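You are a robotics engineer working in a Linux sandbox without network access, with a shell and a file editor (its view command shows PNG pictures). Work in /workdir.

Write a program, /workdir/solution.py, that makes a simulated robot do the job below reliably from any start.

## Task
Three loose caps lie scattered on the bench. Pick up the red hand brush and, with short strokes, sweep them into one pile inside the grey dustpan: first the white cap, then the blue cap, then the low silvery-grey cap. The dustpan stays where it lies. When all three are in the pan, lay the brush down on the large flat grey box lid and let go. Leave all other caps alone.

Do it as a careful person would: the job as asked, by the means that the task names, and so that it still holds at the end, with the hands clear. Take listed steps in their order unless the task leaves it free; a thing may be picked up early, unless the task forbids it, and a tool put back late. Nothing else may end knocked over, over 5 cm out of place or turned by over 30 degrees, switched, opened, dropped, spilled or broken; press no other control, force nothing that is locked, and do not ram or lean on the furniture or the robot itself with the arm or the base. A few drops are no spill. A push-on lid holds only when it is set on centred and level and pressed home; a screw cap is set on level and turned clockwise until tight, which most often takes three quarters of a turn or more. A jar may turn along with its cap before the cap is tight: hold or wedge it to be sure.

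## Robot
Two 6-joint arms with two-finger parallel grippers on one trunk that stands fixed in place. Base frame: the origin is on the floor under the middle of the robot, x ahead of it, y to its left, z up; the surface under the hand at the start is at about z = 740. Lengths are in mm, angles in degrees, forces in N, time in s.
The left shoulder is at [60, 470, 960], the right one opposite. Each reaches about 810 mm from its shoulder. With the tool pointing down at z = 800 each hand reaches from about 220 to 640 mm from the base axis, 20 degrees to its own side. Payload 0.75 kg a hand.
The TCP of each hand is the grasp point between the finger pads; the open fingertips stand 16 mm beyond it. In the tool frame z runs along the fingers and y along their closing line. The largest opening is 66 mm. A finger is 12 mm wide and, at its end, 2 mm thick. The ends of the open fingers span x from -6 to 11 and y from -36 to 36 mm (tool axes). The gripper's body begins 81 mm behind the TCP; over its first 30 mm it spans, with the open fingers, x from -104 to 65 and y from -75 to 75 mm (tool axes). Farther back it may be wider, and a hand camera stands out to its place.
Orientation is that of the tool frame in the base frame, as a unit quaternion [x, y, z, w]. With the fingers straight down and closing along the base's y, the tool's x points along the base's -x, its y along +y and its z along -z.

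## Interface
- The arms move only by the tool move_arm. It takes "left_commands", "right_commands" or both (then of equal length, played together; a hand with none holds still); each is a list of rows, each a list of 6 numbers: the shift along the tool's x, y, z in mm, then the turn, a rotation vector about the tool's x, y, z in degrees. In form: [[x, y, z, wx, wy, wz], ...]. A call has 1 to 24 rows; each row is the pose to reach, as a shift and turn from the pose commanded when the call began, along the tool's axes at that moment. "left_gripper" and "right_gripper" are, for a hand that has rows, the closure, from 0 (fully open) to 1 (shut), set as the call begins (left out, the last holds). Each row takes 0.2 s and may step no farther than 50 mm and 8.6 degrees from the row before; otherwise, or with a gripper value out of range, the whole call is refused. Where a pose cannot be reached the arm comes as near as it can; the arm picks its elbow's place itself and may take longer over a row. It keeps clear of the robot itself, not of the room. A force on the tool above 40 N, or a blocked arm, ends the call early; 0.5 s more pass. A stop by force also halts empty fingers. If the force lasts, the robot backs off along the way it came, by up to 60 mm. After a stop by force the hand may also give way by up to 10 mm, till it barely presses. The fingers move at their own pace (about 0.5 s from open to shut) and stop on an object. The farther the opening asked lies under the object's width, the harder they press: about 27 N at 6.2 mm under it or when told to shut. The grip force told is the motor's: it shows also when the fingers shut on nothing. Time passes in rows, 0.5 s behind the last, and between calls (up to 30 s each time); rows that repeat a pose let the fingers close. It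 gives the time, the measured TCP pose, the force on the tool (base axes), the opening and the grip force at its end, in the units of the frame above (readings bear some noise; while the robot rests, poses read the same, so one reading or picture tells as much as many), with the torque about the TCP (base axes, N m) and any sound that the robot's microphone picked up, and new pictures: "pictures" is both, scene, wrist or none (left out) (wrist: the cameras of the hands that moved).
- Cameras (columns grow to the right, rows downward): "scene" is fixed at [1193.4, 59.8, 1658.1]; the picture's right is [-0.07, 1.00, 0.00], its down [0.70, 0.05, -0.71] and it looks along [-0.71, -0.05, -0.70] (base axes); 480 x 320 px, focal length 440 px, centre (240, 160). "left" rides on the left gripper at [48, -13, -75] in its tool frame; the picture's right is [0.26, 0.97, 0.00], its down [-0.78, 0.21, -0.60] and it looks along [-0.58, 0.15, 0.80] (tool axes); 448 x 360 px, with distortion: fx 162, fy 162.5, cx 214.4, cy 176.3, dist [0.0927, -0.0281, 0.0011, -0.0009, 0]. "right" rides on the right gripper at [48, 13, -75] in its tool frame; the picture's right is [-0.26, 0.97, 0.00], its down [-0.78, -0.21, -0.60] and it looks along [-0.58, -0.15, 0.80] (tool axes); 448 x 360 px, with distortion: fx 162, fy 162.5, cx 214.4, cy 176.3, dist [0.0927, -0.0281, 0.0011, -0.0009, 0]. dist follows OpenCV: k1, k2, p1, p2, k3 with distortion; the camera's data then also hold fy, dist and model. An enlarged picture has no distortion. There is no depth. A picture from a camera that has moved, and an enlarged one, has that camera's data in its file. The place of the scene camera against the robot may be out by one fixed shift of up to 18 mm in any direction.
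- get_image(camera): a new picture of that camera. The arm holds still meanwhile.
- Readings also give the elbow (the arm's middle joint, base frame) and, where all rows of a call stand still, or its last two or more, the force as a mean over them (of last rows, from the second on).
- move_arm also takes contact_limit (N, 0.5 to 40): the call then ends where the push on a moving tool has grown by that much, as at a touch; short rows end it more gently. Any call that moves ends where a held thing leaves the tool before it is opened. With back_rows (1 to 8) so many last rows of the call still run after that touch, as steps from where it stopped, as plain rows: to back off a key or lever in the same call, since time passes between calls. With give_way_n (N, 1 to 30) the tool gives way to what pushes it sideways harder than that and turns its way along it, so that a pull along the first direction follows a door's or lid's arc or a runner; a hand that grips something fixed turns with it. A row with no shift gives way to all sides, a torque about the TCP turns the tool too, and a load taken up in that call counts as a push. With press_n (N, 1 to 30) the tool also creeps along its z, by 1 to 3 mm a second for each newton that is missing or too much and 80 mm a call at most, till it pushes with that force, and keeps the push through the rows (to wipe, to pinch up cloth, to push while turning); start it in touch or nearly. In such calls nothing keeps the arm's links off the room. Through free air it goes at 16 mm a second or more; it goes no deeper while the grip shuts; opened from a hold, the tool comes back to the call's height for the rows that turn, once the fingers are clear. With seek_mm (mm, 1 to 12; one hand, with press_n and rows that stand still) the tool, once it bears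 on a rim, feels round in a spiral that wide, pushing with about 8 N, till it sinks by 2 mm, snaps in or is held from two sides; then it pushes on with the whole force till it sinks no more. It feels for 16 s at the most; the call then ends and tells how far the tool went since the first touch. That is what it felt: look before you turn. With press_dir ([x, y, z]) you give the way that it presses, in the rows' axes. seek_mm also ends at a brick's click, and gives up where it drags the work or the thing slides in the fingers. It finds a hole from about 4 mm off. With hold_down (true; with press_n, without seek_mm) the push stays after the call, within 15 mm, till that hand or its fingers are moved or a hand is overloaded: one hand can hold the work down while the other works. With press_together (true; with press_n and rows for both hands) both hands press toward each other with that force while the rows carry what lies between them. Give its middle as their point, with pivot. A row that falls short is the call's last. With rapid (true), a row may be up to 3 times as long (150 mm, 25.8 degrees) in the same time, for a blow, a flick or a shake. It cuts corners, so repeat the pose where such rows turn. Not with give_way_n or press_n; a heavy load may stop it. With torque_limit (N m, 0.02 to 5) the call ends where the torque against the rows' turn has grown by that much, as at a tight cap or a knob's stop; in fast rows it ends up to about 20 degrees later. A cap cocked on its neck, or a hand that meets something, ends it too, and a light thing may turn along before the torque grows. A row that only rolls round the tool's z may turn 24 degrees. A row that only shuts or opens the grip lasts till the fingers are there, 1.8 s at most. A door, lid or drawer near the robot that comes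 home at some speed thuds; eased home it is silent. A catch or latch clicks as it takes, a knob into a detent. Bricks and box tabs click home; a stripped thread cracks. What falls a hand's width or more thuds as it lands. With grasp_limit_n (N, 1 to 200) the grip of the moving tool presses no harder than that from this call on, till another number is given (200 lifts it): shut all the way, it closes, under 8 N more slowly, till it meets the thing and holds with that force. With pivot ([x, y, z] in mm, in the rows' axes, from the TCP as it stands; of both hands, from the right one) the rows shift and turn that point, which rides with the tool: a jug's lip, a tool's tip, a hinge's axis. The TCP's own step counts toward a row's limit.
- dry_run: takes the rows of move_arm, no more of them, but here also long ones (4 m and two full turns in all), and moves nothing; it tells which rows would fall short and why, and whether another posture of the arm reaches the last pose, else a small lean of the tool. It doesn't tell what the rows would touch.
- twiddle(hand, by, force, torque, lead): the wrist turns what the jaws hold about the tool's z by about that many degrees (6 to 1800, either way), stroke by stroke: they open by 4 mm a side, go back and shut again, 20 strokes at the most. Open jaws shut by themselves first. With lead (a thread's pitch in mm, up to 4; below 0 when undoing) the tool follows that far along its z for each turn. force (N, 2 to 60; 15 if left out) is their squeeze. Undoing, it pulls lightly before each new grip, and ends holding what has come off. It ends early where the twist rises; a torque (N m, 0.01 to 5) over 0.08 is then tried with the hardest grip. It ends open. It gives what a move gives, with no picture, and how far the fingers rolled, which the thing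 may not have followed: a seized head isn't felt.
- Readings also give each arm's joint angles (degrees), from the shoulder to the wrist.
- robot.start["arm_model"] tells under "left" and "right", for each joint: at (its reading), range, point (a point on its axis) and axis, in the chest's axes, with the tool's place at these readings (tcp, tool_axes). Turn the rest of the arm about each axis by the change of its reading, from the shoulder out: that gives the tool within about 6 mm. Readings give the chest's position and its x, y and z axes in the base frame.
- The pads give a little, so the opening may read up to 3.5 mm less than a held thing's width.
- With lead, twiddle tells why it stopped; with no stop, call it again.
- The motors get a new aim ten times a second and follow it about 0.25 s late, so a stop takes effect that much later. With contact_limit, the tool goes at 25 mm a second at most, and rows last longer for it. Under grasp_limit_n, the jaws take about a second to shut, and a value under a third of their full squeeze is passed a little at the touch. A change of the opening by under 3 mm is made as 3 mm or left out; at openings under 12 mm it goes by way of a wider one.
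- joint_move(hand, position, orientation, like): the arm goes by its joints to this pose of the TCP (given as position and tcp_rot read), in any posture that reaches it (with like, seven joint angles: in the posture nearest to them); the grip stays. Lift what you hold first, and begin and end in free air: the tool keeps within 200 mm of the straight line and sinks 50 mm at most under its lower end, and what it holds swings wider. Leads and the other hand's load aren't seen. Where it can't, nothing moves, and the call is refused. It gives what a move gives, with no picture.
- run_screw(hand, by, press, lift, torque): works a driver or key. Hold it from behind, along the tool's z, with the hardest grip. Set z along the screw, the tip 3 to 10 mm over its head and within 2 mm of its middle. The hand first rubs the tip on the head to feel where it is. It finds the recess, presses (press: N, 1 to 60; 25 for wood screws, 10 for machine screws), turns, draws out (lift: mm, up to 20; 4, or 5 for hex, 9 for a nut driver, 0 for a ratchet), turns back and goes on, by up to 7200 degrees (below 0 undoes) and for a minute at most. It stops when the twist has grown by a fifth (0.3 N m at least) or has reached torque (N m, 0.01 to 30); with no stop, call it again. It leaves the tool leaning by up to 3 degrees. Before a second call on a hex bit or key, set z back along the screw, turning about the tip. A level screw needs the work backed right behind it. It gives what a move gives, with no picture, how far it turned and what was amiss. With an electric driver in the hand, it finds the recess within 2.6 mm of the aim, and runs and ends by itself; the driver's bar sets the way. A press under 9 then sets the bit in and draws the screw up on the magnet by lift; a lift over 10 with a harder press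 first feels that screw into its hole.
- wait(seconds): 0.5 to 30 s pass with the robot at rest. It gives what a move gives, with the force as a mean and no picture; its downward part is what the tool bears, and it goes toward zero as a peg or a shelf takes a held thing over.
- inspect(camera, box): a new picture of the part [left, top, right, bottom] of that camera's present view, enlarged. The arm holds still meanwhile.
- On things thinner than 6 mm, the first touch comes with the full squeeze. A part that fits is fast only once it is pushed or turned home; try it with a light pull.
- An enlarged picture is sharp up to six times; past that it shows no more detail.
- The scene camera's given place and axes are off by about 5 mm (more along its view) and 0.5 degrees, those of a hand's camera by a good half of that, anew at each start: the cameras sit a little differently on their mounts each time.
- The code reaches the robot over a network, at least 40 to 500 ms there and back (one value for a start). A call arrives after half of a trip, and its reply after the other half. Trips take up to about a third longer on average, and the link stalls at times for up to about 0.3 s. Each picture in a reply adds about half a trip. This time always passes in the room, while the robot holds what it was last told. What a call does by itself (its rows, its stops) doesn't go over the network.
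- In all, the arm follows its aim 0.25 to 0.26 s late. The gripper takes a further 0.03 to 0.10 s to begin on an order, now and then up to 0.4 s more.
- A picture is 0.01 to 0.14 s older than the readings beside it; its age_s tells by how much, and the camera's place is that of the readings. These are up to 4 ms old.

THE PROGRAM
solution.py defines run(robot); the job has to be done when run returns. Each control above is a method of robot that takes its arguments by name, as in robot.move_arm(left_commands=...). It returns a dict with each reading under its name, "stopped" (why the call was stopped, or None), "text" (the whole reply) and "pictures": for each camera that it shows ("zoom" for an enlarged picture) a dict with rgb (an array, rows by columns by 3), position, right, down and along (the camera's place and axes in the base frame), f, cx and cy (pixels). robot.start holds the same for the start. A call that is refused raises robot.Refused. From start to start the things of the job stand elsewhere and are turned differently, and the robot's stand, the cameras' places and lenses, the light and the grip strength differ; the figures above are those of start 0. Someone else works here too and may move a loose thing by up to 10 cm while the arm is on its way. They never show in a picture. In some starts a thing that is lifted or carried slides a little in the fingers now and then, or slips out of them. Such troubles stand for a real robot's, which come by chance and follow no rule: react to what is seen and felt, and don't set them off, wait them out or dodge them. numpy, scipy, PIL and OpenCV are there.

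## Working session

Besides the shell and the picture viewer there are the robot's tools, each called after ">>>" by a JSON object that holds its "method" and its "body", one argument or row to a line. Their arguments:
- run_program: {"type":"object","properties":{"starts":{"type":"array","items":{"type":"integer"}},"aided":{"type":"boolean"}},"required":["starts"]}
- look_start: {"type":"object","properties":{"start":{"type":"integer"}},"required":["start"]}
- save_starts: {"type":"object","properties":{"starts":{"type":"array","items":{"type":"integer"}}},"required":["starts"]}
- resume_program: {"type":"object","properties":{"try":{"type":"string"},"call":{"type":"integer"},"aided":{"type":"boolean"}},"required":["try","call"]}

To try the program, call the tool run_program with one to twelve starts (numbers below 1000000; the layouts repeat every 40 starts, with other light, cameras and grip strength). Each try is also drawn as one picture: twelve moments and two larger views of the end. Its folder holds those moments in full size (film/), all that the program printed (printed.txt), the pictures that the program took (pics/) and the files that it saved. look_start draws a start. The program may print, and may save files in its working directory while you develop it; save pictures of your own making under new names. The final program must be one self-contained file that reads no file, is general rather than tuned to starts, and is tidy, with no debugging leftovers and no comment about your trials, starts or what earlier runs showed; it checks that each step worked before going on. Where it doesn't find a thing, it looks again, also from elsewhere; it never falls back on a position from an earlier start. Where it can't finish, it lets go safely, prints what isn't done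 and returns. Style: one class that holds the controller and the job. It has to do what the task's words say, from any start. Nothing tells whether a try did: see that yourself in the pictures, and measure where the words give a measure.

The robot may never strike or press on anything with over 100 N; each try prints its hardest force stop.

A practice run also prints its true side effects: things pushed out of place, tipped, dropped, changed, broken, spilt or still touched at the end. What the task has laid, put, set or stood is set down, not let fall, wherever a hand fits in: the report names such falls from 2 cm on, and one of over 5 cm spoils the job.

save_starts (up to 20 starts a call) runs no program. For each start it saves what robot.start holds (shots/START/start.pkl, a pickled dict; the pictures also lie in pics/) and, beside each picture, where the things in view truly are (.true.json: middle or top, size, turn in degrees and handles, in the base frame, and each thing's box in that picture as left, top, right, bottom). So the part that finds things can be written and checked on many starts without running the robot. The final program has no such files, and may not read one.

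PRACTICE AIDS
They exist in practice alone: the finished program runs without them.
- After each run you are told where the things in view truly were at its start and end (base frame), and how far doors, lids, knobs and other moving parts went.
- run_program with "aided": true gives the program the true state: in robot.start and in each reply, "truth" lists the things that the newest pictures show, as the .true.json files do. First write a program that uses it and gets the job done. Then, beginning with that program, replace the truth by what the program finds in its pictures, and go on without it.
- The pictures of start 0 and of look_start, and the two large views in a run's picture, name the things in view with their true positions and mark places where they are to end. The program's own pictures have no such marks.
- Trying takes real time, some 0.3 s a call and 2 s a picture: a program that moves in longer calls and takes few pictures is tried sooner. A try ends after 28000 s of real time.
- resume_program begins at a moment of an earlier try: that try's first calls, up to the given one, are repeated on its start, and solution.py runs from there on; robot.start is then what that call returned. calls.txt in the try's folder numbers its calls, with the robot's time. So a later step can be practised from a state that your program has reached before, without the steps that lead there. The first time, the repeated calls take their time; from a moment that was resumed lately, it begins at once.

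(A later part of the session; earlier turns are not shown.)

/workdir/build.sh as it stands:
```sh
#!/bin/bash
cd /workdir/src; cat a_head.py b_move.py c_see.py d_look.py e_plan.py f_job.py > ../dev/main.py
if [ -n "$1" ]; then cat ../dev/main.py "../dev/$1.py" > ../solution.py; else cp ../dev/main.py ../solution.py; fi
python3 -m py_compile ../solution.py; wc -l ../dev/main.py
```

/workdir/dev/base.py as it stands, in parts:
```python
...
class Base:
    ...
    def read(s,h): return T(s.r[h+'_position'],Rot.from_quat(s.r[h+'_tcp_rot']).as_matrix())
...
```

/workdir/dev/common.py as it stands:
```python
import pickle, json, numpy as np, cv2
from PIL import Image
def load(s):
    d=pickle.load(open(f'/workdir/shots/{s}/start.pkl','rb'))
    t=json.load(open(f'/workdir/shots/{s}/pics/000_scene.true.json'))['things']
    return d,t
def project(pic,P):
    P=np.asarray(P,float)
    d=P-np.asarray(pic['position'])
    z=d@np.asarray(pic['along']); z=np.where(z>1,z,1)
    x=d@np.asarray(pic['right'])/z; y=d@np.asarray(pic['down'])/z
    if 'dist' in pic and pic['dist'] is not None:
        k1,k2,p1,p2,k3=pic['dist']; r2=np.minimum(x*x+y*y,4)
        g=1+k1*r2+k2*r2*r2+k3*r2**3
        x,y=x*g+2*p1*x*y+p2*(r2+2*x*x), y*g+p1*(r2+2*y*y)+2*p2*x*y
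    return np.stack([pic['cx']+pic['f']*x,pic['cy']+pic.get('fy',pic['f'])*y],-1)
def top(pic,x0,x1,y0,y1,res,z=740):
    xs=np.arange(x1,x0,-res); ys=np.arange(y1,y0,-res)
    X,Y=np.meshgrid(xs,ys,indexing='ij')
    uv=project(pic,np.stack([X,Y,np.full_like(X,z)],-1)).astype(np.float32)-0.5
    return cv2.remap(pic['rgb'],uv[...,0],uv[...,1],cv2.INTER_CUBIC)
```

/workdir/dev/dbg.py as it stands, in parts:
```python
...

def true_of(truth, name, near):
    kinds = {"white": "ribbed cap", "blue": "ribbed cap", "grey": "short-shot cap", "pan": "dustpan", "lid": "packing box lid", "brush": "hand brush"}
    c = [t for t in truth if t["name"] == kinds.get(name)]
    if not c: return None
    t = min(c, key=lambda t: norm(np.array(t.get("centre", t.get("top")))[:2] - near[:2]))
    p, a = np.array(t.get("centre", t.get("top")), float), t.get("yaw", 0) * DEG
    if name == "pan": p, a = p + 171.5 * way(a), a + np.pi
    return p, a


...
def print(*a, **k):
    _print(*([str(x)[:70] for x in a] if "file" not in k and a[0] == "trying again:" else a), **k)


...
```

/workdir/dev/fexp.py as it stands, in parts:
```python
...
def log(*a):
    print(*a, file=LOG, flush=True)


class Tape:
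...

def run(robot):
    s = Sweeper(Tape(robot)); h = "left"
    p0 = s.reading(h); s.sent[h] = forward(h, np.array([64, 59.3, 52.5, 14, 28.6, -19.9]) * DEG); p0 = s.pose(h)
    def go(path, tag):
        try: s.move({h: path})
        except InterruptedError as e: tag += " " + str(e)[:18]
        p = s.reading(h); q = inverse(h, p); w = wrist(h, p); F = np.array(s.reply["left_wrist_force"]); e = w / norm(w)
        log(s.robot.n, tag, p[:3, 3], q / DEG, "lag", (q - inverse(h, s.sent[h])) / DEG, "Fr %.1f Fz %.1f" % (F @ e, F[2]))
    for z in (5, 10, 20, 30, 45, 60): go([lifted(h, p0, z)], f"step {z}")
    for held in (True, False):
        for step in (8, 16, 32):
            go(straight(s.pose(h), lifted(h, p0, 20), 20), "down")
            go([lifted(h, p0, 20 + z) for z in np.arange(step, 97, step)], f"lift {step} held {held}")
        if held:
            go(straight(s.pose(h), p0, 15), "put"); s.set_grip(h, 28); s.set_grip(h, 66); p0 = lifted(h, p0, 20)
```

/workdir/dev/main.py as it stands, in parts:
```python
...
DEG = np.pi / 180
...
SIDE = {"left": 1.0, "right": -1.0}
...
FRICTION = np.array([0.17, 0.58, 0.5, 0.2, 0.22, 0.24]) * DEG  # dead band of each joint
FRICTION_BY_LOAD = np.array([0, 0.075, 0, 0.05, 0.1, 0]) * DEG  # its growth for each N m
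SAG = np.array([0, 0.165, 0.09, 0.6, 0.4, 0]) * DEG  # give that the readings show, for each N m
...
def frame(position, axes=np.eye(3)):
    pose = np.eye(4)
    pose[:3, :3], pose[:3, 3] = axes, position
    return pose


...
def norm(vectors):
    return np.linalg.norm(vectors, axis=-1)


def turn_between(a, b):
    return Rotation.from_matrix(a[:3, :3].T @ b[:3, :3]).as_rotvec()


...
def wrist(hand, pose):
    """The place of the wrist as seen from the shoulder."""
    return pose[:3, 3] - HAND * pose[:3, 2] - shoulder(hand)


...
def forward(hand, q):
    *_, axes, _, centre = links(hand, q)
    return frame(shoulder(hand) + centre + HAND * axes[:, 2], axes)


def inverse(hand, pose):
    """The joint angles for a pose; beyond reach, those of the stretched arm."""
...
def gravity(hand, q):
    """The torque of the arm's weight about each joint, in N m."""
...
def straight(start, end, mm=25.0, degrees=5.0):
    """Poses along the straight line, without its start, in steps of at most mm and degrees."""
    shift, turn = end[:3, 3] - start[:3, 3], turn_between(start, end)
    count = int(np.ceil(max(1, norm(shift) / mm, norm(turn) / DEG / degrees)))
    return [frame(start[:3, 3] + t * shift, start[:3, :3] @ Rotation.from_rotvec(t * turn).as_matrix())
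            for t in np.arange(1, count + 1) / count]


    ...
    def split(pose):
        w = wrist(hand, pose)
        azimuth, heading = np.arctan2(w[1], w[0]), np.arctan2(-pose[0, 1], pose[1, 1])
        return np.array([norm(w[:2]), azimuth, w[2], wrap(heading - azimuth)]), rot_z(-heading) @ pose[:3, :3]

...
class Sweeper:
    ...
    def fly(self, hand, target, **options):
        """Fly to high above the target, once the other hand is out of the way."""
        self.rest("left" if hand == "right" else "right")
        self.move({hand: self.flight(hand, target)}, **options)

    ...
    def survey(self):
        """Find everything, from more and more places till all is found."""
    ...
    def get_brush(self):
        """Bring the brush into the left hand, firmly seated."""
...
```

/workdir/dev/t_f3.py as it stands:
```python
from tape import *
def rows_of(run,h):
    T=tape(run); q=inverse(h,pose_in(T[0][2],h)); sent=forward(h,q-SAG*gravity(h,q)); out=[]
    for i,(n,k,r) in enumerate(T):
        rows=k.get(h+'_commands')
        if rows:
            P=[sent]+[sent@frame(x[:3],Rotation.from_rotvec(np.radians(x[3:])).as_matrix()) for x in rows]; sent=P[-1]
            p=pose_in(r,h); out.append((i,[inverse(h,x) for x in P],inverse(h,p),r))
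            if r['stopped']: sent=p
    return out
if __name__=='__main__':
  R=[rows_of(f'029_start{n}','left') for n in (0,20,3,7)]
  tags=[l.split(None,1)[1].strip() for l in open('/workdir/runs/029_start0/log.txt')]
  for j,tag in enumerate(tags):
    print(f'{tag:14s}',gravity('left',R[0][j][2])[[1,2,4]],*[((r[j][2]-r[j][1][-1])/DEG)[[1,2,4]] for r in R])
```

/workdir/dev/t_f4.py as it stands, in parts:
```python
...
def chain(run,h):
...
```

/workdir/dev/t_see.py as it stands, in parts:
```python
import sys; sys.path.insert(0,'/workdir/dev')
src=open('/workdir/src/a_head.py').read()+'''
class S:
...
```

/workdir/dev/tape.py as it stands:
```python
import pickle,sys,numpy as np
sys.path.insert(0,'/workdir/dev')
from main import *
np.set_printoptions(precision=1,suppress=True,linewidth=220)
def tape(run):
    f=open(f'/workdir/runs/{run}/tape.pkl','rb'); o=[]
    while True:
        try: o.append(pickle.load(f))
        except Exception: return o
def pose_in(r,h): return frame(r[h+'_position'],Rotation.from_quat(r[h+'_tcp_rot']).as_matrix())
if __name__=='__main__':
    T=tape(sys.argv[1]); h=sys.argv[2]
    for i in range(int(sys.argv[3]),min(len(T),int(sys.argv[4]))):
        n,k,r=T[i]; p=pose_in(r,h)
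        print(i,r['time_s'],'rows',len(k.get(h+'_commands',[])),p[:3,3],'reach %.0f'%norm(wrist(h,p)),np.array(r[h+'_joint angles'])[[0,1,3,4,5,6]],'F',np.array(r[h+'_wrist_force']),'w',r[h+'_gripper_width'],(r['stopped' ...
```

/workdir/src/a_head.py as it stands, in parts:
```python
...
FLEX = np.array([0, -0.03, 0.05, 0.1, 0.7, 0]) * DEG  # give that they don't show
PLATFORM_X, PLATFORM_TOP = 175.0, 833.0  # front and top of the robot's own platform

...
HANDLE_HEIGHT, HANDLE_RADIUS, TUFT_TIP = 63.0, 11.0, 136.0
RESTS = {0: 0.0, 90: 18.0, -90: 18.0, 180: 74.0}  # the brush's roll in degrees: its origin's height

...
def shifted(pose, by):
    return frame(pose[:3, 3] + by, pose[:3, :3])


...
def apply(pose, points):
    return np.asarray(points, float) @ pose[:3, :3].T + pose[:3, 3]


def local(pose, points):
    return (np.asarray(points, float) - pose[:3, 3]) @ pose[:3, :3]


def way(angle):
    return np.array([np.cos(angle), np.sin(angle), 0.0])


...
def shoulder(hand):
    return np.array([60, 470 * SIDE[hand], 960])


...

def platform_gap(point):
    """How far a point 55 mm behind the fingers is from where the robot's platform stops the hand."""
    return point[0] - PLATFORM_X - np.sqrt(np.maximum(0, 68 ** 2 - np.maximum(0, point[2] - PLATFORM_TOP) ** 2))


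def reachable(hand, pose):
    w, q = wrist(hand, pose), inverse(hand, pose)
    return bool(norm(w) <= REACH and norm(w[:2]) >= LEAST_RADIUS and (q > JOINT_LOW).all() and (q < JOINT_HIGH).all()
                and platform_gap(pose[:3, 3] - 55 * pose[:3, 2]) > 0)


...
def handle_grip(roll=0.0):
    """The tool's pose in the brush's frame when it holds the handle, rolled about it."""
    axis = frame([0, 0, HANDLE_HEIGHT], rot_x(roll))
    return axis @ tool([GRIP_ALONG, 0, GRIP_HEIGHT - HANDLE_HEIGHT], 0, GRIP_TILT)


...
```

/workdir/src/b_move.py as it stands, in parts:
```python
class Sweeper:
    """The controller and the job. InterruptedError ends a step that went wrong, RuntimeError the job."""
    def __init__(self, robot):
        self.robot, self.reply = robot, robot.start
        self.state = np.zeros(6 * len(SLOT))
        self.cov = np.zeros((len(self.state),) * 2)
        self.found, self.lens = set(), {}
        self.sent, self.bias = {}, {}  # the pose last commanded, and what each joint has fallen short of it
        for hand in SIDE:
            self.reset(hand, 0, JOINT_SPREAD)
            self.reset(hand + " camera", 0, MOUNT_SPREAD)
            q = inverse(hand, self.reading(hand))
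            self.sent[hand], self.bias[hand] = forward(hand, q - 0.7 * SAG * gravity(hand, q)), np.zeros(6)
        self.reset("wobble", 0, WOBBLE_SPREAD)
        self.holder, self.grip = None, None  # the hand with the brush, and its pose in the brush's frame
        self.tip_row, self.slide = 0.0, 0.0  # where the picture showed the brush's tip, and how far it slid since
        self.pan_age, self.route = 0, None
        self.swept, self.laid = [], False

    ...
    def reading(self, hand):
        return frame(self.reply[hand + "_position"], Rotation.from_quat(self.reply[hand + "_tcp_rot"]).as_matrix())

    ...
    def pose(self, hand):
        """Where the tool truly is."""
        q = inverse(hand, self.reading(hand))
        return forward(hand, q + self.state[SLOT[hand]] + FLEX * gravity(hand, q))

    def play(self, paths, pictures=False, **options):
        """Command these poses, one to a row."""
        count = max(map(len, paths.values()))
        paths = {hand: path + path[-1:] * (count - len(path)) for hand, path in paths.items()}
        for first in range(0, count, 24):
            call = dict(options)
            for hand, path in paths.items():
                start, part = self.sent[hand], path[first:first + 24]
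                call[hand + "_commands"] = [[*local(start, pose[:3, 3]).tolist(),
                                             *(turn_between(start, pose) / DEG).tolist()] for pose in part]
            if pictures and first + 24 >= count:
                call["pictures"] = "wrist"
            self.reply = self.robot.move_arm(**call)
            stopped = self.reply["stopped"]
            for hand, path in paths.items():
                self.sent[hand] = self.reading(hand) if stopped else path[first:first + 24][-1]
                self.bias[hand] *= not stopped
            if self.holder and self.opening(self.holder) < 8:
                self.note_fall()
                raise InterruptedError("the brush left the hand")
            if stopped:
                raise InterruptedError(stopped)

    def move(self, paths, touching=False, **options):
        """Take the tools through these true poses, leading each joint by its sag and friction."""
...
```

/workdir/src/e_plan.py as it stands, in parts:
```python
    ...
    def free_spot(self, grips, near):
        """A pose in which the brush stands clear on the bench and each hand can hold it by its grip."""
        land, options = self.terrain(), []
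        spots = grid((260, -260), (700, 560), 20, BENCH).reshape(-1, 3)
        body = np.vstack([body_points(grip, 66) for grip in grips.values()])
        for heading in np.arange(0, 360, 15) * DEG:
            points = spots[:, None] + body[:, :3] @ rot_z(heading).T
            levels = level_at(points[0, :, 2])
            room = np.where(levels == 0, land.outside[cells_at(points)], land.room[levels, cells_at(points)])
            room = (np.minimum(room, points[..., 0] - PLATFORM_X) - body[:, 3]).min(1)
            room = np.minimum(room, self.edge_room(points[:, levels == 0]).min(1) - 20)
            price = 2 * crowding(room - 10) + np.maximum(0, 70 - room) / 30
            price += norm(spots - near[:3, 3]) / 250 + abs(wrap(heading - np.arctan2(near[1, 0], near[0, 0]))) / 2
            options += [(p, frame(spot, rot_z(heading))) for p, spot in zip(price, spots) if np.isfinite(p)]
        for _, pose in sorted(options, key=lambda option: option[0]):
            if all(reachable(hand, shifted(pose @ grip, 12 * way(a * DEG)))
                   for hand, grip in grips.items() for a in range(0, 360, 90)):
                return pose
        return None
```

View /workdir/runs/031_start0/film.png

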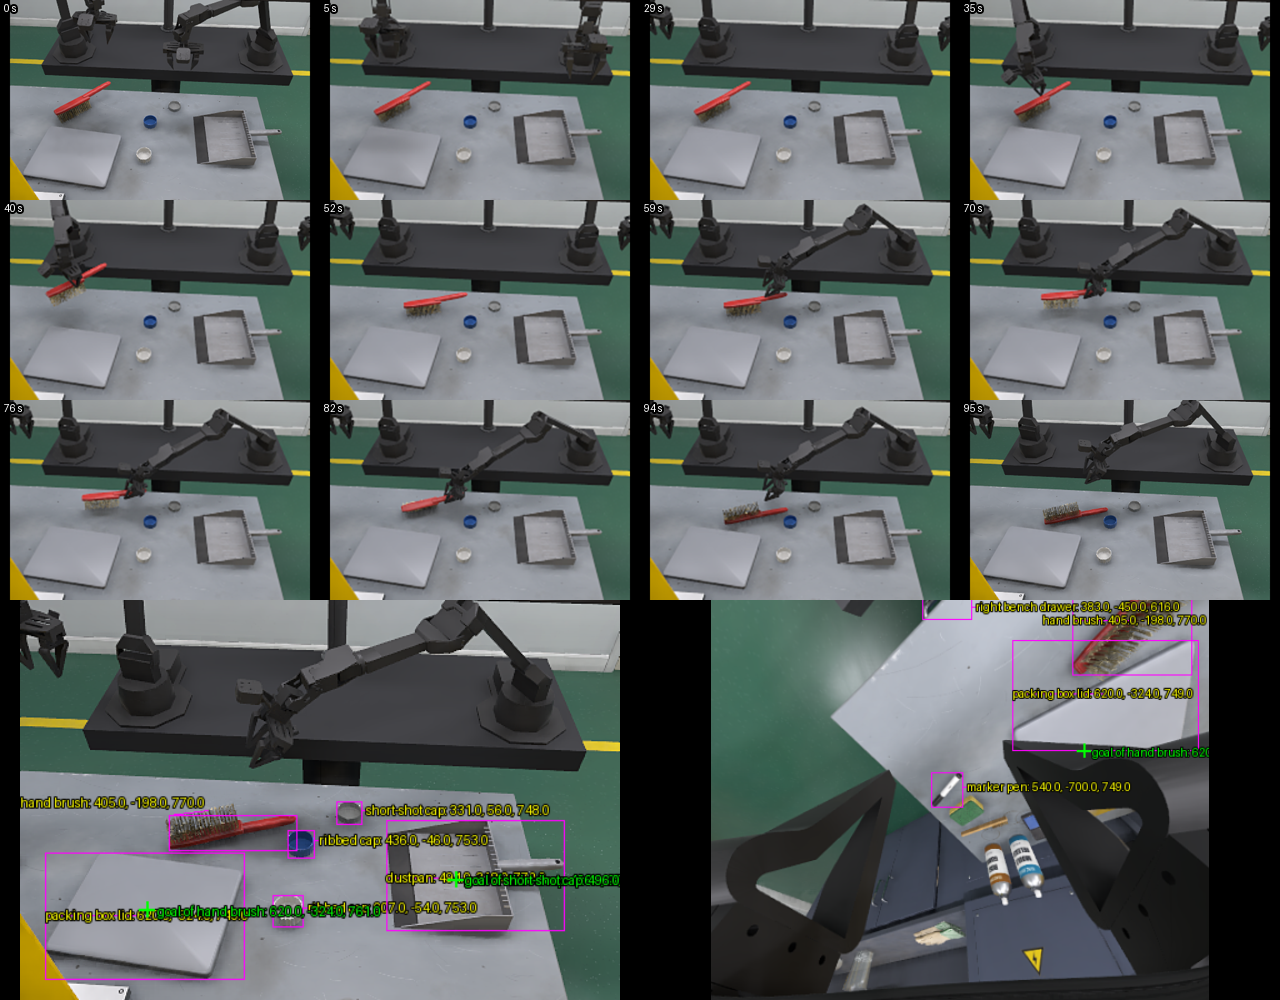

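```bash
cd /workdir/dev && cat > t_f6.py <<'E'
from tape import *
from scipy.optimize import least_squares
from common import load
np.set_printoptions(precision=2)
exec(open('t_f4.py').read().split('def resid')[0].split('np.set_printoptions(precision=2)')[1])
data=[(h,*chain(run,h)[:2]) for run,h in [(f'0{k}_start{n}',h) for k in (28,30) for n in (0,20) for h in SIDE]]
for s in (2,3):
    out=pickle.load(open(f'/workdir/runs/007_start{s}/hyst.pkl','rb')); d,_=load(s)
    for h in SIDE:
        M0=pose_in(d,h); data.append((h,M0,[([np.linalg.inv(M0)@c[h]],None,inverse(h,pose_in(r,h))) for k,c,r in out]))
def resid(h,M0,out,x,mode):
    C=M0; o=np.zeros(6)
    if mode=='rigid': C=frame(M0[:3,3]+x[:3],Rotation.from_rotvec(np.radians(x[3:6])).as_matrix()@M0[:3,:3])
    elif mode=='joint': o=x*DEG
    elif mode=='base': D=Rotation.from_rotvec(np.radians(x[3:6])).as_matrix()
    q=inverse(h,M0); e=[]
    for P,_,qm in out:
        for p in P:
            c=C@p
            if mode=='base': c=frame(c[:3,3]+x[:3],D@c[:3,:3])
            c=inverse(h,c)+o; g=gravity(h,c); b=FRICTION+FRICTION_BY_LOAD*abs(g); q=np.clip(q,c+SAG*g-b,c+SAG*g+b)
        A,B=forward(h,qm),forward(h,q); e.append(np.r_[A[:3,3]-B[:3,3],3*B[:3,:3]@turn_between(B,A)/DEG]); q=qm
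    return np.array(e)
for h,M0,out in data:
    o=f'{h[0]} n={len(out)} sag0 {-(SAG*gravity(h,inverse(h,M0))/DEG)[[1,2,4]]}'
    for mode in ('rigid','base','joint'):
        r=least_squares(lambda x:resid(h,M0,out,x,mode).ravel(),np.zeros(6),loss='soft_l1',f_scale=2,max_nfev=8)
        o+=f' | {mode} {r.cost/len(out):.1f} {r.x.round(1)}'
    print(o)
E
time python3 t_f6.py
```

```text
l n=10 sag0 [-1.3  -0.35 -0.03] | rigid 3.0 [-0.2  0.9  8.9 -1.1 -0.6  0.1] | base 10.0 [-0.2 -0.1  7.7 -0.9 -0.5  0.1] | joint 5.2 [-0.2 -1.4  0.6  0.3 -0.5 -0.2]
r n=16 sag0 [-0.87 -0.35 -0.04] | rigid 1.9 [-0.7 -0.9  5.6  0.7 -0.6  0. ] | base 3.2 [ 1.5  1.1  4.6  0.5 -0.6 -0. ] | joint 2.4 [-0.1 -0.7  0.   0.2 -0.3 -0. ]
l n=10 sag0 [-1.12 -0.35 -0.03] | rigid 3.2 [-1.2  0.9  7.2 -1.  -0.9 -0.2] | base 9.7 [ 0.2 -1.5  7.9 -0.8 -0.7 -0.2] | joint 5.4 [-0.1 -0.9 -0.1  0.2 -0.1 -0.2]
r n=17 sag0 [-1.14 -0.35 -0.03] | rigid 2.0 [ 0.5 -0.2  7.2  0.8 -0.5 -0.1] | base 3.7 [ 0.6  0.6  4.5  0.9 -0.5 -0. ] | joint 2.7 [-0.3 -0.7 -0.1  0.4  0.  -0.2]
l n=10 sag0 [-1.3  -0.35 -0.03] | rigid 5.6 [-0.6  0.5  9.8 -1.1 -0.7 -0.1] | base 11.5 [-0.  -0.8  9.4 -1.  -0.7 -0. ] | joint 8.0 [-0.1 -1.4  0.5  0.3 -0.4 -0.2]
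r n=16 sag0 [-0.87 -0.35 -0.04] | rigid 1.9 [-0.8 -0.7  5.6  0.6 -0.6  0.1] | base 3.6 [ 1.7  1.1  4.8  0.6 -0.6  0.1] | joint 2.7 [-0.1 -0.6 -0.2  0.2 -0.1 -0.2]
l n=10 sag0 [-1.12 -0.35 -0.03] | rigid 6.8 [-1.3  1.3  7.8 -1.1 -1.  -0.1] | base 13.7 [ 0.1 -2.   8.5 -0.9 -0.8 -0.1] | joint 9.1 [-0.2 -1.  -0.   0.2 -0.1 -0.3]
r n=17 sag0 [-1.14 -0.35 -0.03] | rigid 2.0 [ 0.  -0.1  7.4  0.8 -0.6  0. ] | base 3.7 [ 1.   0.9  4.5  0.7 -0.6  0. ] | joint 2.9 [-0.2 -0.8 -0.   0.3 -0.2 -0.3]
l n=222 sag0 [-1.32 -0.35 -0.03] | rigid 1.0 [ 0.  -0.5  9.9 -1.1 -0.6 -0.1] | base 2.2 [ 1.3 -2.3  4.7 -1.1 -0.6 -0.1] | joint 2.9 [-0.  -0.4 -0.3  1.   0.1 -0.4]
r n=222 sag0 [-0.98 -0.35 -0.03] | rigid 0.9 [-0.6 -0.6  6.6  0.9 -0.7  0. ] | base 1.7 [ 0.6  0.6  4.5  0.8 -0.7  0. ] | joint 2.0 [-0.1 -0.6 -0.2  0.5 -0.2 -0.1]
l n=222 sag0 [-1.4  -0.35 -0.03] | rigid 1.2 [ 0.4 -0.3 10.6 -1.2 -0.6  0.1] | base 2.6 [ 0.7 -1.6  5.2 -1.1 -0.6  0.1] | joint 3.8 [-0.1 -0.6 -0.   0.8 -0.1 -0.1]
r n=222 sag0 [-0.97 -0.35 -0.03] | rigid 1.3 [ 0.4 -0.4  5.9  0.9 -0.7 -0.1] | base 1.8 [ 0.7  0.4  2.4  0.9 -0.6 -0.1] | joint 3.2 [-0.2 -0.3 -0.   0.6 -0.2 -0.1]
real	0m29.180s
user	0m29.220s
sys	0m0.104s
```

```bash
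cd /workdir && python3 - <<'E'
p='src/b_move.py'; s=open(p).read()
s=s.replace('''            q = inverse(hand, self.reading(hand))
            self.sent[hand], self.bias[hand] = forward(hand, q - 0.7 * SAG * gravity(hand, q)), np.zeros(6)
''','''            self.rebase(hand)
''')
s=s.replace('''                self.sent[hand] = self.reading(hand) if stopped else path[first:first + 24][-1]
                self.bias[hand] *= not stopped
''','''                self.sent[hand] = path[first:first + 24][-1]
                if stopped:
                    self.rebase(hand)
''')
s=s.replace('''    def play(self''','''    def rebase(self, hand):
        """At the start and after a stop, the command is the pose that holds the arm where it is."""
        q = inverse(hand, self.reading(hand))
        self.sent[hand], self.bias[hand] = forward(hand, q - 0.75 * SAG * gravity(hand, q)), np.zeros(6)

    def play(self''')
open(p,'w').write(s)
s=open('dev/dbg.py').read()
head=s[:s.index('def true_of')]
open('dev/fexp.py','w').write(head+'''
def run(robot):
    s = Sweeper(Tape(robot)); h = "left"
    s.sent[h] = forward(h, np.array([64, 59.3, 52.5, 14, 28.6, -19.9]) * DEG); p0 = s.pose(h)
    def go(path, tag):
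        try: s.move({h: path})
        except InterruptedError as e: tag += " " + str(e)[:18]
        p = s.reading(h); q = inverse(h, p); w = wrist(h, p); F = np.array(s.reply["left_wrist_force"]); e = w / norm(w)
        up = np.cross(e, np.cross([0, 0, 1], e)); up /= norm(up)
        log(s.robot.n, tag, p[:3, 3], q / DEG, "lag", ((q - inverse(h, s.sent[h])) / DEG)[1:3], "Fr %.1f Fu %.1f" % (F @ e, F @ up), "M", np.round(np.array(s.reply["left_moment"]) * 10, 1))
    def at(j2, j3, pitch=115): return forward(h, np.array([50, j2, j3, 0, pitch - j2 - j3, 0]) * DEG)
    q = inverse(h, p0)
    go([forward(h, q - np.array([0, 1.2, 1.0, 0, -1.5, 0]) * k * DEG) for k in range(1, 12)], "first lift")
    go(straight(s.pose(h), at(52, 50, 120), 20, 3), "over")
    go([at(56, 50, 120)], "down")
    for k in range(1, 8): go([at(56 - k, 50 - 1.5 * k, 120)], "up open")
    go([at(54, 46, 120), at(56, 50, 120)], "down")
    for k in range(1, 6): go([at(56 - k, 50, 120)], "up only")
    for step in (1, 2, 3.3):
        for opening in (0, 0.5):
            go([at(53, 46, 120), at(55, 48, 120), at(56, 50, 120)], "down")
            go([at(56 - d, 50 - opening * d, 120) for d in np.arange(step, 10.1, step)], f"lift {step} opening {opening}")
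''')
E
./build.sh fexp
```

```text
1399 ../dev/main.py
```

>>> {"method": "resume_program", "body": {
  "try": "030_start0",
  "call": 21
}}

```text
start 0: the program ran to its end; ended at 103 s after 28 calls; force stops 27, the hardest at 40 N; side effects: hand brush is still touched; picture: runs/032_start0/film.png
truly, at the start (base frame, mm): hand brush middle [349.0, -351.0, 779.0], turned -46.0 degrees; ribbed cap middle [607.0, -54.0, 753.0], turned -121.0 degrees; dustpan middle [494.0, 318.0, 772.0], turned -87.0 degrees; ribbed cap middle [436.0, -46.0, 753.0], turned 19.0 degrees; short-shot cap middle [331.0, 56.0, 748.0], turned 116.0 degrees; packing box lid middle [620.0, -324.0, 749.0], turned 85.0 degrees; left bench drawer middle [383.0, 100.0, 616.0], slid to 0.0 (shut 0.0, open 360.0)
truly, at the end (base frame, mm): hand brush middle [562.0, -136.0, 885.0], turned -54.0 degrees; ribbed cap middle [607.0, -54.0, 753.0], turned -121.0 degrees; dustpan middle [494.0, 318.0, 772.0], turned -87.0 degrees; ribbed cap middle [436.0, -46.0, 753.0], turned 19.0 degrees; short-shot cap middle [331.0, 56.0, 748.0], turned 116.0 degrees; packing box lid middle [620.0, -324.0, 749.0], turned 85.0 degrees; mould cleaner spray can middle [900.0, -245.0, 829.0], turned 175.0 degrees; spare wear plate middle [830.0, -370.0, 751.0], turned -90.0 degrees; marker pen middle [540.0, -700.0, 749.0], turned -70.0 degrees
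truly, parts that move: left bench drawer slides from 0 (shut) to 360 (open) mm: 0 at the start, 0 to 0 on the way, 0 at the end; right bench drawer slides from 0 (shut) to 360 (open) mm: 0 at the start, 0 to 0 on the way, 0 at the end
```

```bash
cd /workdir && cat runs/032_start0/log.txt
```

```text
   STOPPED 1 stopped in row 7 (left hand): the force on the too
1 first lift stopped in row 7 ( [ 338.1 -163.1  808.5] [ 64.   59.1  49.5  14.   35.2 -19.8] lag [1.3 0.3] Fr 9.9 Fu 0.4 M [ 5.2  3.6 -0.3]
   STOPPED 2 stopped in row 4 (left hand): the force on the too
2 over stopped in row 4 ( [ 350.8 -150.4  795.6] [ 62.9  58.7  53.   12.8  32.2 -18.5] lag [1.3 0.3] Fr -23.3 Fu 0.1 M [-1.  -1.8  1. ]
   STOPPED 3 stopped in row 4 (left hand): the force on the too
3 down stopped in row 4 ( [ 384.4 -141.2  798.3] [ 60.4  58.3  54.8  12.4  26.9 -17.2] lag [1.3 0.3] Fr -20.9 Fu -0.7 M [-0.3 -2.8  0.9]
   STOPPED 4 stopped in row 4 (left hand): the force on the too
4 up open stopped in row 4 ( [ 422.1 -130.5  807.5] [ 57.7  58.2  54.8  11.   23.4 -15.4] lag [1.3 0.3] Fr -14.8 Fu 0.2 M [-0.3 -2.1  0.7]
   STOPPED 5 stopped in row 4 (left hand): the force on the too
5 up open stopped in row 4 ( [ 454.4 -120.9  818.2] [ 55.4  58.2  54.3   9.1  20.3 -12.2] lag [1.3 0.3] Fr 6.9 Fu -0.8 M [-0.3 -2.7  0.9]
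   STOPPED 6 stopped in row 5 (left hand): the force on the too
6 up open stopped in row 5 ( [ 513.  -103.4  859.6] [51.4 58.1 48.3  2.9 21.9 -3.6] lag [1.3 0.3] Fr 9.0 Fu 0.3 M [ 5.6  3.5 -0.2]
   STOPPED 7 stopped in row 4 (left hand): the force on the too
7 up open stopped in row 4 ( [ 517.1 -100.9  861.2] [51.2 58.  48.3  1.2 21.6 -1.5] lag [1.3 0.3] Fr -3.0 Fu -0.2 M [-1.2 -2.5 -0.1]
   STOPPED 8 stopped in row 4 (left hand): the force on the too
8 up open stopped in row 4 ( [517.  -98.1 856.1] [51.1 58.1 48.8  0.9 21.8 -1.1] lag [1.3 0.3] Fr -8.6 Fu 0.5 M [-0.3 -0.8  0.4]
   STOPPED 9 stopped in row 5 (left hand): the force on the too
9 up open stopped in row 5 ( [519.5 -95.7 859.8] [50.9 58.  47.8  0.4 23.7 -0.5] lag [1.3 0.3] Fr 10.6 Fu 0.8 M [ 5.7  3.4 -0.4]
   STOPPED 10 stopped in row 5 (left hand): the force on the too
10 up open stopped in row 5 ( [524.1 -92.9 867.6] [50.4 58.  45.9  0.4 26.4 -0.5] lag [1.3 0.3] Fr 13.0 Fu -0.0 M [5.5 4.  0. ]
   STOPPED 11 stopped in row 4 (left hand): the force on the too
11 down stopped in row 4 ( [528.1 -95.9 869.9] [50.4 58.  46.8 -0.2 22.7  0.3] lag [1.3 0.3] Fr -21.5 Fu -0.3 M [-1.  -1.7  0. ]
   STOPPED 12 stopped in row 2 (left hand): the force on the too
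12 up only stopped in row 2 ( [533.3 -94.6 866.9] [50.  57.9 49.3  0.1 17.4 -0.6] lag [1.3 0.3] Fr -26.0 Fu -0.2 M [-0.6 -1.5 -0.1]
   STOPPED 13 stopped in row 3 (left hand): the force on the too
13 up only stopped in row 3 ( [532.3 -95.8 865.6] [50.1 57.9 49.9  0.6 16.2 -0.7] lag [1.3 0.3] Fr -12.6 Fu -0.7 M [-1.1 -2.1 -0.3]
   STOPPED 14 stopped in row 3 (left hand): the force on the too
14 up only stopped in row 3 ( [533.7 -95.  868.1] [50.  57.9 49.1  0.3 17.4 -0.4] lag [1.3 0.3] Fr -2.3 Fu 0.2 M [-2.2 -1.1  0.7]
   STOPPED 15 stopped in row 3 (left hand): the force on the too
15 up only stopped in row 3 ( [530.6 -90.9 858.4] [50.  57.8 50.5  0.1 17.7 -0.1] lag [1.3 0.3] Fr -14.1 Fu -0.2 M [-0.9 -2.   0.1]
   STOPPED 16 stopped in row 3 (left hand): the force on the too
16 up only stopped in row 3 ( [530.3 -91.4 860. ] [49.9 57.8 50.   1.2 18.4 -1.3] lag [1.3 0.3] Fr 1.1 Fu -1.0 M [-1.7 -1.4 -0.2]
   STOPPED 17 stopped in row 6 (left hand): the force on the too
17 down stopped in row 6 ( [536.9 -97.6 883. ] [50.  57.8 46.4  0.  20.1  0.2] lag [1.3 0.3] Fr -17.2 Fu -0.3 M [-1.2 -2.1 -0.1]
   STOPPED 18 stopped in row 4 (left hand): the force on the too
18 lift 1 opening 0 stopped in row 4 ( [534.1 -95.8 870.9] [50.  57.6 49.6  0.6 16.3 -1.1] lag [1.3 0.3] Fr -26.6 Fu -0.5 M [-1.5 -1.7  0.2]
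   STOPPED 19 stopped in row 6 (left hand): the force on the too
19 down stopped in row 6 ( [ 538.3 -100.4  892. ] [50.1 57.7 45.6 -0.8 20.   0.9] lag [1.3 0.3] Fr -27.0 Fu -0.1 M [-0.8 -1.7 -0.3]
   STOPPED 20 stopped in row 4 (left hand): the force on the too
20 lift 1 opening 0.5 stopped in row 4 ( [537.8 -96.8 879. ] [49.8 57.6 48.6  1.  16.6 -1.2] lag [1.3 0.3] Fr -24.6 Fu -1.3 M [-0.9 -1.6 -0.4]
   STOPPED 21 stopped in row 5 (left hand): the force on the too
21 down stopped in row 5 ( [536.5 -97.8 885.5] [50.  57.5 46.7 -0.1 19.8  0.1] lag [1.3 0.3] Fr -5.0 Fu -1.8 M [-1.2 -2.3  0. ]
   STOPPED 22 stopped in row 4 (left hand): the force on the too
22 lift 2 opening 0 stopped in row 4 ( [534.3 -95.6 874. ] [50.  57.5 48.9  0.6 17.7 -0.6] lag [1.3 0.3] Fr -24.0 Fu -1.3 M [-0.7 -1.8 -0.1]
   STOPPED 23 stopped in row 6 (left hand): the force on the too
23 down stopped in row 6 ( [537.2 -99.6 889.9] [50.1 57.4 46.5 -0.2 19.4  0.1] lag [1.3 0.3] Fr -27.8 Fu -0.6 M [-1.1 -2.   0.3]
   STOPPED 24 stopped in row 4 (left hand): the force on the too
24 lift 2 opening 0.5 stopped in row 4 ( [535.4 -97.6 881.1] [50.1 57.4 48.1 -0.  18.  -0. ] lag [1.3 0.3] Fr -14.1 Fu 0.5 M [-0.3  0.2  0.3]
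25 down [540.  -99.5 885. ] [49.9 57.4 49.4 -1.1 13.3  1.2] lag [ 1.4 -0.5] Fr 8.5 Fu 2.3 M [4.9 4.4 0. ]
   STOPPED 26 stopped in row 4 (left hand): the force on the too
26 lift 3.3 opening 0 stopped in row 4 ( [534.5 -93.7 871.1] [49.9 57.4 49.8 -0.3 16.9 -0. ] lag [1.3 0.3] Fr -17.4 Fu 1.0 M [4.  4.2 0.4]
   STOPPED 27 stopped in row 5 (left hand): the force on the too
27 down stopped in row 5 ( [536.1 -98.2 884. ] [50.1 57.3 47.8 -0.9 18.1  1.2] lag [1.3 0.3] Fr -8.0 Fu -0.0 M [-1.1 -2.   0. ]
   STOPPED 28 stopped in row 4 (left hand): the force on the too
28 lift 3.3 opening 0.5 stopped in row 4 ( [534.7 -96.6 880.3] [50.1 57.3 48.1 -1.2 18.8  1.4] lag [1.3 0.3] Fr -3.6 Fu -0.5 M [ 0.  -0.9 -0.1]
```

```bash
cd /workdir && python3 - <<'E'
p='src/a_head.py'; s=open(p).read()
s=s.replace('''def platform_gap(''','''def shoulder_load(hand, pose, grip):
    """The torque with which the shoulder bears the arm and the brush, in N m."""
    w = wrist(hand, pose)
    lever = (apply(pose, local(grip, BRUSH_MIDDLE)) - shoulder(hand))[:2] @ w[:2] / norm(w[:2])
    return gravity(hand, inverse(hand, pose))[1] + BRUSH_WEIGHT * lever / 1000


def platform_gap(''')
s=s.replace('''RESTS = {''','''BRUSH_WEIGHT, BRUSH_MIDDLE = 2.8, (30, 0, 50)  # N, and where it acts
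RESTS = {''')
s=s.replace('''PLATFORM_X, PLATFORM_TOP''','''MOST_LOAD = 10.9  # N m; a shoulder that bears more can't rise
PLATFORM_X, PLATFORM_TOP''',1)
open(p,'w').write(s)
p='src/e_plan.py'; s=open(p).read()
s=s.replace('''            if all(reachable(hand, shifted(pose @ grip, 12 * way(a * DEG)))
''','''            if all(reachable(hand, shifted(pose @ grip, 12 * way(a * DEG))) and shoulder_load(hand, pose @ grip, grip) < MOST_LOAD
''')
open(p,'w').write(s)
s=open('dev/dbg.py').read()
head=s[:s.index('def run(')]
open('dev/fexp.py','w').write(head+'''
def run(robot):
    s = Sweeper(Tape(robot)); h = "left"; s.survey(); s.get_brush()
    def go(path, tag):
        ok = True
        try: s.move({h: path})
        except InterruptedError as e: tag += " " + str(e)[:18]; ok = False
        p = s.reading(h); q = inverse(h, p); w = wrist(h, p); F = np.array(s.reply["left_wrist_force"]); e = w / norm(w)
        up = np.cross(e, np.cross([0, 0, 1], e)); up /= norm(up)
        log(s.robot.n, tag, (q / DEG)[1:3], "R %.0f load %.2f" % (norm(w), shoulder_load(h, p, s.grip)), "lag", ((q - inverse(h, s.sent[h])) / DEG)[1:3], "Fr %.1f Fu %.1f" % (F @ e, F @ up))
        return ok
    def at(j2, j3, pitch=115): return forward(h, np.array([0, j2, j3, 0, pitch - j2 - j3, 0]) * DEG)
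    s.fly(h, at(30, 75, 125))
    for j2, j3 in ((32, 76), (37, 71), (41, 66), (44, 61), (47, 56), (50, 50), (53, 45)):
        for step in (3.3, 2, 1):
            go(straight(s.pose(h), at(j2, j3, 126), 30), "down")
            ok = go([at(j2 - d, j3 - 0.3 * d, 126) for d in np.arange(step, 10.1, step)], f"   lift {step}")
            if ok: break
        if not ok: break
''')
E
./build.sh fexp; cd dev; cat > t_x.py <<'E'
from tape import *
for run,idx in (('031_start0',(1,3,5,10)),('030_start20',(27,28,29,30,31,32)),('028_start0',(26,30,31))):
    T=tape(run); print(run,[(i,round(shoulder_load('left',pose_in(T[i][2],'left'),handle_grip()),2)) for i in idx])
E
python3 t_x.py
```

```text
1408 ../dev/main.py
031_start0 [(1, np.float64(12.4)), (3, np.float64(12.37)), (5, np.float64(12.36)), (10, np.float64(12.14))]
030_start20 [(27, np.float64(12.14)), (28, np.float64(12.01)), (29, np.float64(11.93)), (30, np.float64(11.86)), (31, np.float64(11.37)), (32, np.float64(10.54))]
028_start0 [(26, np.float64(12.37)), (30, np.float64(12.02)), (31, np.float64(11.76))]
```

>>> {"method": "run_program", "body": {
  "starts": [0,20,3],
  "aided": true
}}

```text
start 0: the program ran to its end; ended at 113 s after 48 calls; force stops 7, the hardest at 40 N; side effects: hand brush is still touched; picture: runs/033_start0/film.png
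truly, at the start (base frame, mm): hand brush middle [349.0, -351.0, 779.0], turned -46.0 degrees; ribbed cap middle [607.0, -54.0, 753.0], turned -121.0 degrees; dustpan middle [494.0, 318.0, 772.0], turned -87.0 degrees; ribbed cap middle [436.0, -46.0, 753.0], turned 19.0 degrees; short-shot cap middle [331.0, 56.0, 748.0], turned 116.0 degrees; packing box lid middle [620.0, -324.0, 749.0], turned 85.0 degrees; left bench drawer middle [383.0, 100.0, 616.0], slid to 0.0 (shut 0.0, open 360.0)
truly, at the end (base frame, mm): hand brush middle [825.0, 464.0, 926.0], turned -5.0 degrees; ribbed cap middle [607.0, -54.0, 753.0], turned -121.0 degrees; dustpan middle [494.0, 318.0, 772.0], turned -87.0 degrees; ribbed cap middle [436.0, -46.0, 753.0], turned 19.0 degrees; short-shot cap middle [331.0, 56.0, 748.0], turned 116.0 degrees; packing box lid middle [620.0, -324.0, 749.0], turned 85.0 degrees; marker pen middle [540.0, -700.0, 749.0], turned -70.0 degrees
truly, parts that move: left bench drawer slides from 0 (shut) to 360 (open) mm: 0 at the start, 0 to 0 on the way, 0 at the end

start 20: the program ran to its end; ended at 114 s after 47 calls; force stops 7, the hardest at 40 N; side effects: hand brush is still touched; picture: runs/033_start20/film.png
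truly, at the start (base frame, mm): hand brush middle [267.0, -291.0, 779.0], turned 79.0 degrees; ribbed cap middle [559.0, 12.0, 753.0], turned -63.0 degrees; dustpan middle [484.0, 256.0, 772.0], turned -82.0 degrees; ribbed cap middle [361.0, 12.0, 753.0], turned -98.0 degrees; short-shot cap middle [276.0, 103.0, 748.0], turned -24.0 degrees; packing box lid middle [504.0, -228.0, 749.0], turned 103.0 degrees
truly, at the end (base frame, mm): hand brush middle [801.0, 471.0, 962.0], turned -1.0 degrees; ribbed cap middle [559.0, 12.0, 753.0], turned -63.0 degrees; dustpan middle [484.0, 256.0, 772.0], turned -82.0 degrees; ribbed cap middle [361.0, 12.0, 753.0], turned -98.0 degrees; short-shot cap middle [276.0, 103.0, 748.0], turned -24.0 degrees; packing box lid middle [504.0, -228.0, 749.0], turned 103.0 degrees; marker pen middle [440.0, -650.0, 749.0], turned -70.0 degrees; sponge middle [540.0, -640.0, 756.0]
truly, parts that move: mould cleaner spray button slides from 0 (shut) to 3 (open) mm: -0 at the start, -0 to -0 on the way, -0 at the end; mould release spray button slides from 0 (shut) to 3 (open) mm: -0 at the start, -0 to -0 on the way, -0 at the end

start 3: the program crashed; ended at 18 s after 5 calls; force stops 0; side effects: none; picture: runs/033_start3/film.png
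truly, at the start (base frame, mm): hand brush middle [240.0, -185.0, 779.0], turned -80.0 degrees; ribbed cap middle [566.0, -104.0, 753.0], turned 4.0 degrees; dustpan middle [425.0, 294.0, 772.0], turned -91.0 degrees; ribbed cap middle [337.0, -46.0, 753.0], turned 156.0 degrees; short-shot cap middle [269.0, 49.0, 748.0], turned -76.0 degrees; packing box lid middle [540.0, -340.0, 749.0], turned -90.0 degrees
truly, at the end (base frame, mm): hand brush middle [240.0, -185.0, 779.0], turned -80.0 degrees; ribbed cap middle [566.0, -104.0, 753.0], turned 4.0 degrees; dustpan middle [425.0, 294.0, 772.0], turned -91.0 degrees; ribbed cap middle [337.0, -46.0, 753.0], turned 156.0 degrees; short-shot cap middle [269.0, 49.0, 748.0], turned -76.0 degrees; packing box lid middle [540.0, -340.0, 749.0], turned -90.0 degrees; marker pen middle [440.0, -700.0, 749.0], turned -70.0 degrees; sponge middle [540.0, -690.0, 756.0]
truly, parts that move: mould cleaner spray button slides from 0 (shut) to 3 (open) mm: -0 at the start, -0 to -0 on the way, -0 at the end
Traceback (most recent call last):
  File "solution.py", line 1514, in run
    s = Sweeper(Tape(robot)); h = "left"; s.survey(); s.get_brush()
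                                                      ~~~~~~~~~~~^^
  File "solution.py", line 1230, in get_brush
    self.stand_brush()
    ~~~~~~~~~~~~~~~~^^
  File "solution.py", line 1249, in stand_brush
    raise RuntimeError("the brush lies on its side or back")
RuntimeError: the brush lies on its side or back
```

```bash
cd /workdir/runs; for n in 0 20 3; do grep -v STOPPED 033_start$n/log.txt | tail -n +10 | cut -c1-150; done
```

```text
[7 32s] look right {'pan': None, 'bench': None, 'lid': True}
[7 32s] check_brush right True brush[ 348 -348]/-45/r0/z-1 e[-1  3]/0.6
[11 41s] take right w 33.2 tip 260.0
[16 51s] put brush[ 320 -120]/-90/r0/z0 e[3 5]/-1.0
[18 59s] look left {'pan': True, 'bench': None, 'lid': True}
[18 59s] check_brush left True brush[ 314 -121]/-90/r0/z1 e[-3  4]/-0.9
[23 71s] take left w 19.2 tip 207.0
25 down [32.4 75.7] R 512 load 10.88 lag [0.5 0.7] Fr -7.8 Fu 3.4
26    lift 3.3 [23.3 72.3] R 522 load 10.18 lag [3.6 0.6] Fr -3.4 Fu -10.9
27 down [37.2 70.9] R 525 load 11.31 lag [0.6 1. ] Fr -21.2 Fu 3.7
28    lift 3.3 [27.3 68.6] R 532 load 10.59 lag [2.8 1.6] Fr -3.2 Fu -10.5
29 down [41.5 65.9] R 538 load 11.68 lag [0.6 1.2] Fr -22.4 Fu 3.5
30    lift 3.3 stopped in row 4 ( [39.2 64.7] R 541 load 11.52 lag [1.2 0.3] Fr 8.4 Fu 0.5
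31 down [41.8 66.3] R 537 load 11.68 lag [0.5 0.2] Fr 4.8 Fu 2.0
32    lift 2 [32. 63.] R 545 load 11.05 lag [3.4 1.1] Fr -3.4 Fu -11.2
33 down [44.4 61.3] R 549 load 11.94 lag [0.6 1.4] Fr -24.3 Fu 3.0
34    lift 3.3 stopped in row 4 ( [43.8 60.2] R 551 load 11.88 lag [1.2 0.3] Fr 10.9 Fu -1.1
35 down [44.7 61.1] R 549 load 11.95 lag [0.5 0. ] Fr 3.2 Fu 3.3
36    lift 2 [34.9 58.6] R 555 load 11.33 lag [3.3 1.6] Fr -2.5 Fu -10.9
37 down [47.1 56.2] R 560 load 12.18 lag [0.3 1.5] Fr -26.1 Fu 3.3
38    lift 3.3 stopped in row 4 ( [46.8 53.2] R 566 load 12.16 lag [1.2 0.3] Fr 7.8 Fu 0.4
39 down [48.3 55.9] R 560 load 12.24 lag [ 1.1 -0.2] Fr 3.9 Fu 3.8
40    lift 2 stopped in row 5 ( [48.2 55. ] R 562 load 12.20 lag [1.2 0.3] Fr 10.4 Fu -0.6
41 down [48.1 56.9] R 558 load 12.20 lag [3.5 0.8] Fr 33.0 Fu -11.8
42    lift 1 [37.4 54. ] R 564 load 11.56 lag [3.1 2.2] Fr -2.0 Fu -11.8
43 down [49.9 50.9] R 570 load 12.41 lag [0.  2.4] Fr -27.7 Fu 3.0
44    lift 3.3 stopped in row 4 ( [49.9 50. ] R 571 load 12.36 lag [1.3 0.3] Fr 10.6 Fu -1.3
45 down [50.8 50.2] R 571 load 12.46 lag [0.6 0.9] Fr -26.7 Fu 3.3
46    lift 2 stopped in row 5 ( [50.8 49.5] R 572 load 12.42 lag [1.3 0.3] Fr 1.9 Fu 1.0
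47 down [50.8 49.8] R 572 load 12.46 lag [ 3.4 -0.3] Fr 28.7 Fu -8.6
48    lift 1 stopped in row 7 ( [50.5 49.5] R 572 load 12.41 lag [1.3 0.3] Fr 12.7 Fu 0.3
[7 31s] look right {'pan': None, 'bench': None, 'lid': True}
[7 31s] check_brush right True brush[ 264 -297]/78/r0/z-1 e[-3 -6]/-0.8
[11 40s] take right w 33.4 tip 260.0
[17 53s] put brush[ 300 -120]/-90/r0/z0 e[ 2 -7]/0.0
[19 62s] look left {'pan': True, 'bench': None, 'lid': True}
[19 62s] check_brush left True brush[ 297 -111]/-91/r0/z1 e[-1  2]/-1.2
[24 74s] take left w 20.4 tip 187.0
26 down [32.7 76. ] R 512 load 10.88 lag [0.6 0.4] Fr -0.5 Fu 5.2
27    lift 3.3 [22.7 73.3] R 519 load 10.09 lag [2.9 1.7] Fr -2.3 Fu -11.3
28 down stopped in row 6 ( [34.6 72.3] R 522 load 11.07 lag [1.1 0.3] Fr 15.8 Fu -10.4
29    lift 3.3 [26.5 67.5] R 534 load 10.52 lag [1.6 0.3] Fr -2.1 Fu -10.8
30 down [39.8 66.5] R 537 load 11.57 lag [-1.7  1.1] Fr -24.5 Fu 4.6
31    lift 3.3 [30.5 63.1] R 545 load 10.92 lag [1.1 1. ] Fr -2.0 Fu -10.9
32 down [43.2 61. ] R 550 load 11.88 lag [-1.8  0.9] Fr -25.0 Fu 5.0
33    lift 3.3 stopped in row 4 ( [43.3 57.9] R 556 load 11.88 lag [1.2 0.3] Fr 9.1 Fu 0.7
34 down [44.7 61.4] R 549 load 11.93 lag [0.5 0.3] Fr 2.5 Fu 2.8
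35    lift 2 [35.  57.6] R 557 load 11.33 lag [3.4 0.7] Fr 5.6 Fu -11.5
36 down [47.6 55.8] R 561 load 12.20 lag [0.8 0.7] Fr -24.9 Fu 4.8
37    lift 3.3 stopped in row 4 ( [46.7 54.5] R 563 load 12.11 lag [1.2 0.3] Fr 10.1 Fu -0.8
38 down [48.3 55.7] R 561 load 12.23 lag [ 1.1 -0.4] Fr 3.1 Fu 2.9
39    lift 2 stopped in row 5 ( [47.8 54.6] R 563 load 12.17 lag [1.2 0.3] Fr -4.7 Fu 0.8
40 down [47.7 57.4] R 557 load 12.16 lag [3.1 1.3] Fr 30.8 Fu -11.5
41    lift 1 [37.4 54. ] R 564 load 11.55 lag [2.9 2.2] Fr -1.0 Fu -11.1
42 down [50.6 49.6] R 572 load 12.45 lag [0.5 1.1] Fr -27.3 Fu 2.6
43    lift 3.3 stopped in row 4 ( [50.3 48.9] R 573 load 12.39 lag [1.3 0.3] Fr 11.6 Fu -0.9
44 down [50.9 50. ] R 571 load 12.44 lag [ 0.7 -0.1] Fr 2.0 Fu 3.5
45    lift 2 stopped in row 5 ( [50.7 48.2] R 575 load 12.41 lag [1.3 0.3] Fr 6.2 Fu 0.2
46 down [50.5 51.2] R 569 load 12.41 lag [3.  1.1] Fr 21.0 Fu -8.4
47    lift 1 stopped in row 8 ( [49.9 49.3] R 573 load 12.36 lag [1.3 0.3] Fr 1.6 Fu 1.0
```

```bash
cd /workdir/dev; cat > t_x.py <<'E'
from t_f3 import *
for i,Q,q,r in rows_of(sys.argv[1],'left'):
    if int(sys.argv[2])<=i<=int(sys.argv[3]):
        print(i,r['stopped'],'read',q/DEG, r['left_moment'],r['left_position']); print(np.array(Q[:9])/DEG)
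E
python3 t_x.py 033_start20 28 28; python3 -c "
from tape import *
T=tape('033_start20'); print(T[28][2]['text'][-420:])"; cat ../runs/033_start3/log.txt
```

```text
28 stopped in row 6 (left hand): the force on the tool passed its limit at 40 N (the readings are from after the stop); the commanded pose is now the measured one read [-1.  34.6 72.3  2.3 23.  -0.6] [-0.02, -0.29, 0.01] [719.4, 478.8, 957.6]
[[-1.1 19.6 71.5  2.5 32.1 -0.4]
 [-1.1 21.9 72.6  2.6 31.5 -0.5]
 [-1.1 24.6 73.1  2.7 28.4 -0.7]
 [-1.1 27.3 73.   2.8 25.6 -0.8]
 [-1.1 30.3 71.6  2.9 23.1 -0.9]
 [-1.2 33.4 70.7  3.1 20.7 -1.1]
 [-1.2 36.8 69.3  3.2 18.7 -1.3]]
6, 3.5, 95.9, 4.6]
right_elbow: [37.7, -464.2, 1265.0]
left joints allow a turn about the tool's z of: [170.0, -170.0]
chest position: [0.1, 0.1, 960.0]
chest axes: [[1.0, 0.0, -0.0001], [0.0, 1.0, 0.0], [0.0001, 0.0, 1.0]]
stops so far: 1, the hardest at 40 N
stopped in row 6 (left hand): the force on the tool passed its limit at 40 N (the readings are from after the stop); the commanded pose is now the measured one
[5 18s] survey 
   brush[ 238 -184]/-80/r180/z94 e[-2  1]/-0.2
   pan[422 119]/89 e[ 0 -3]/-0.3
   lid[ 540 -343]/89 e[ 0 -3]/-0.5
   bench[196 448]/0
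   white[ 566 -109] e[ 0 -5]
   blue[338 -50] e[ 1 -4]
   grey[272  52] e[3 3]
   offs [-0.3 -0.2 -0.2  1.   0.1  2.3  0.5 -0.3 -0.2 -3.1  0.1 -0.1]
```

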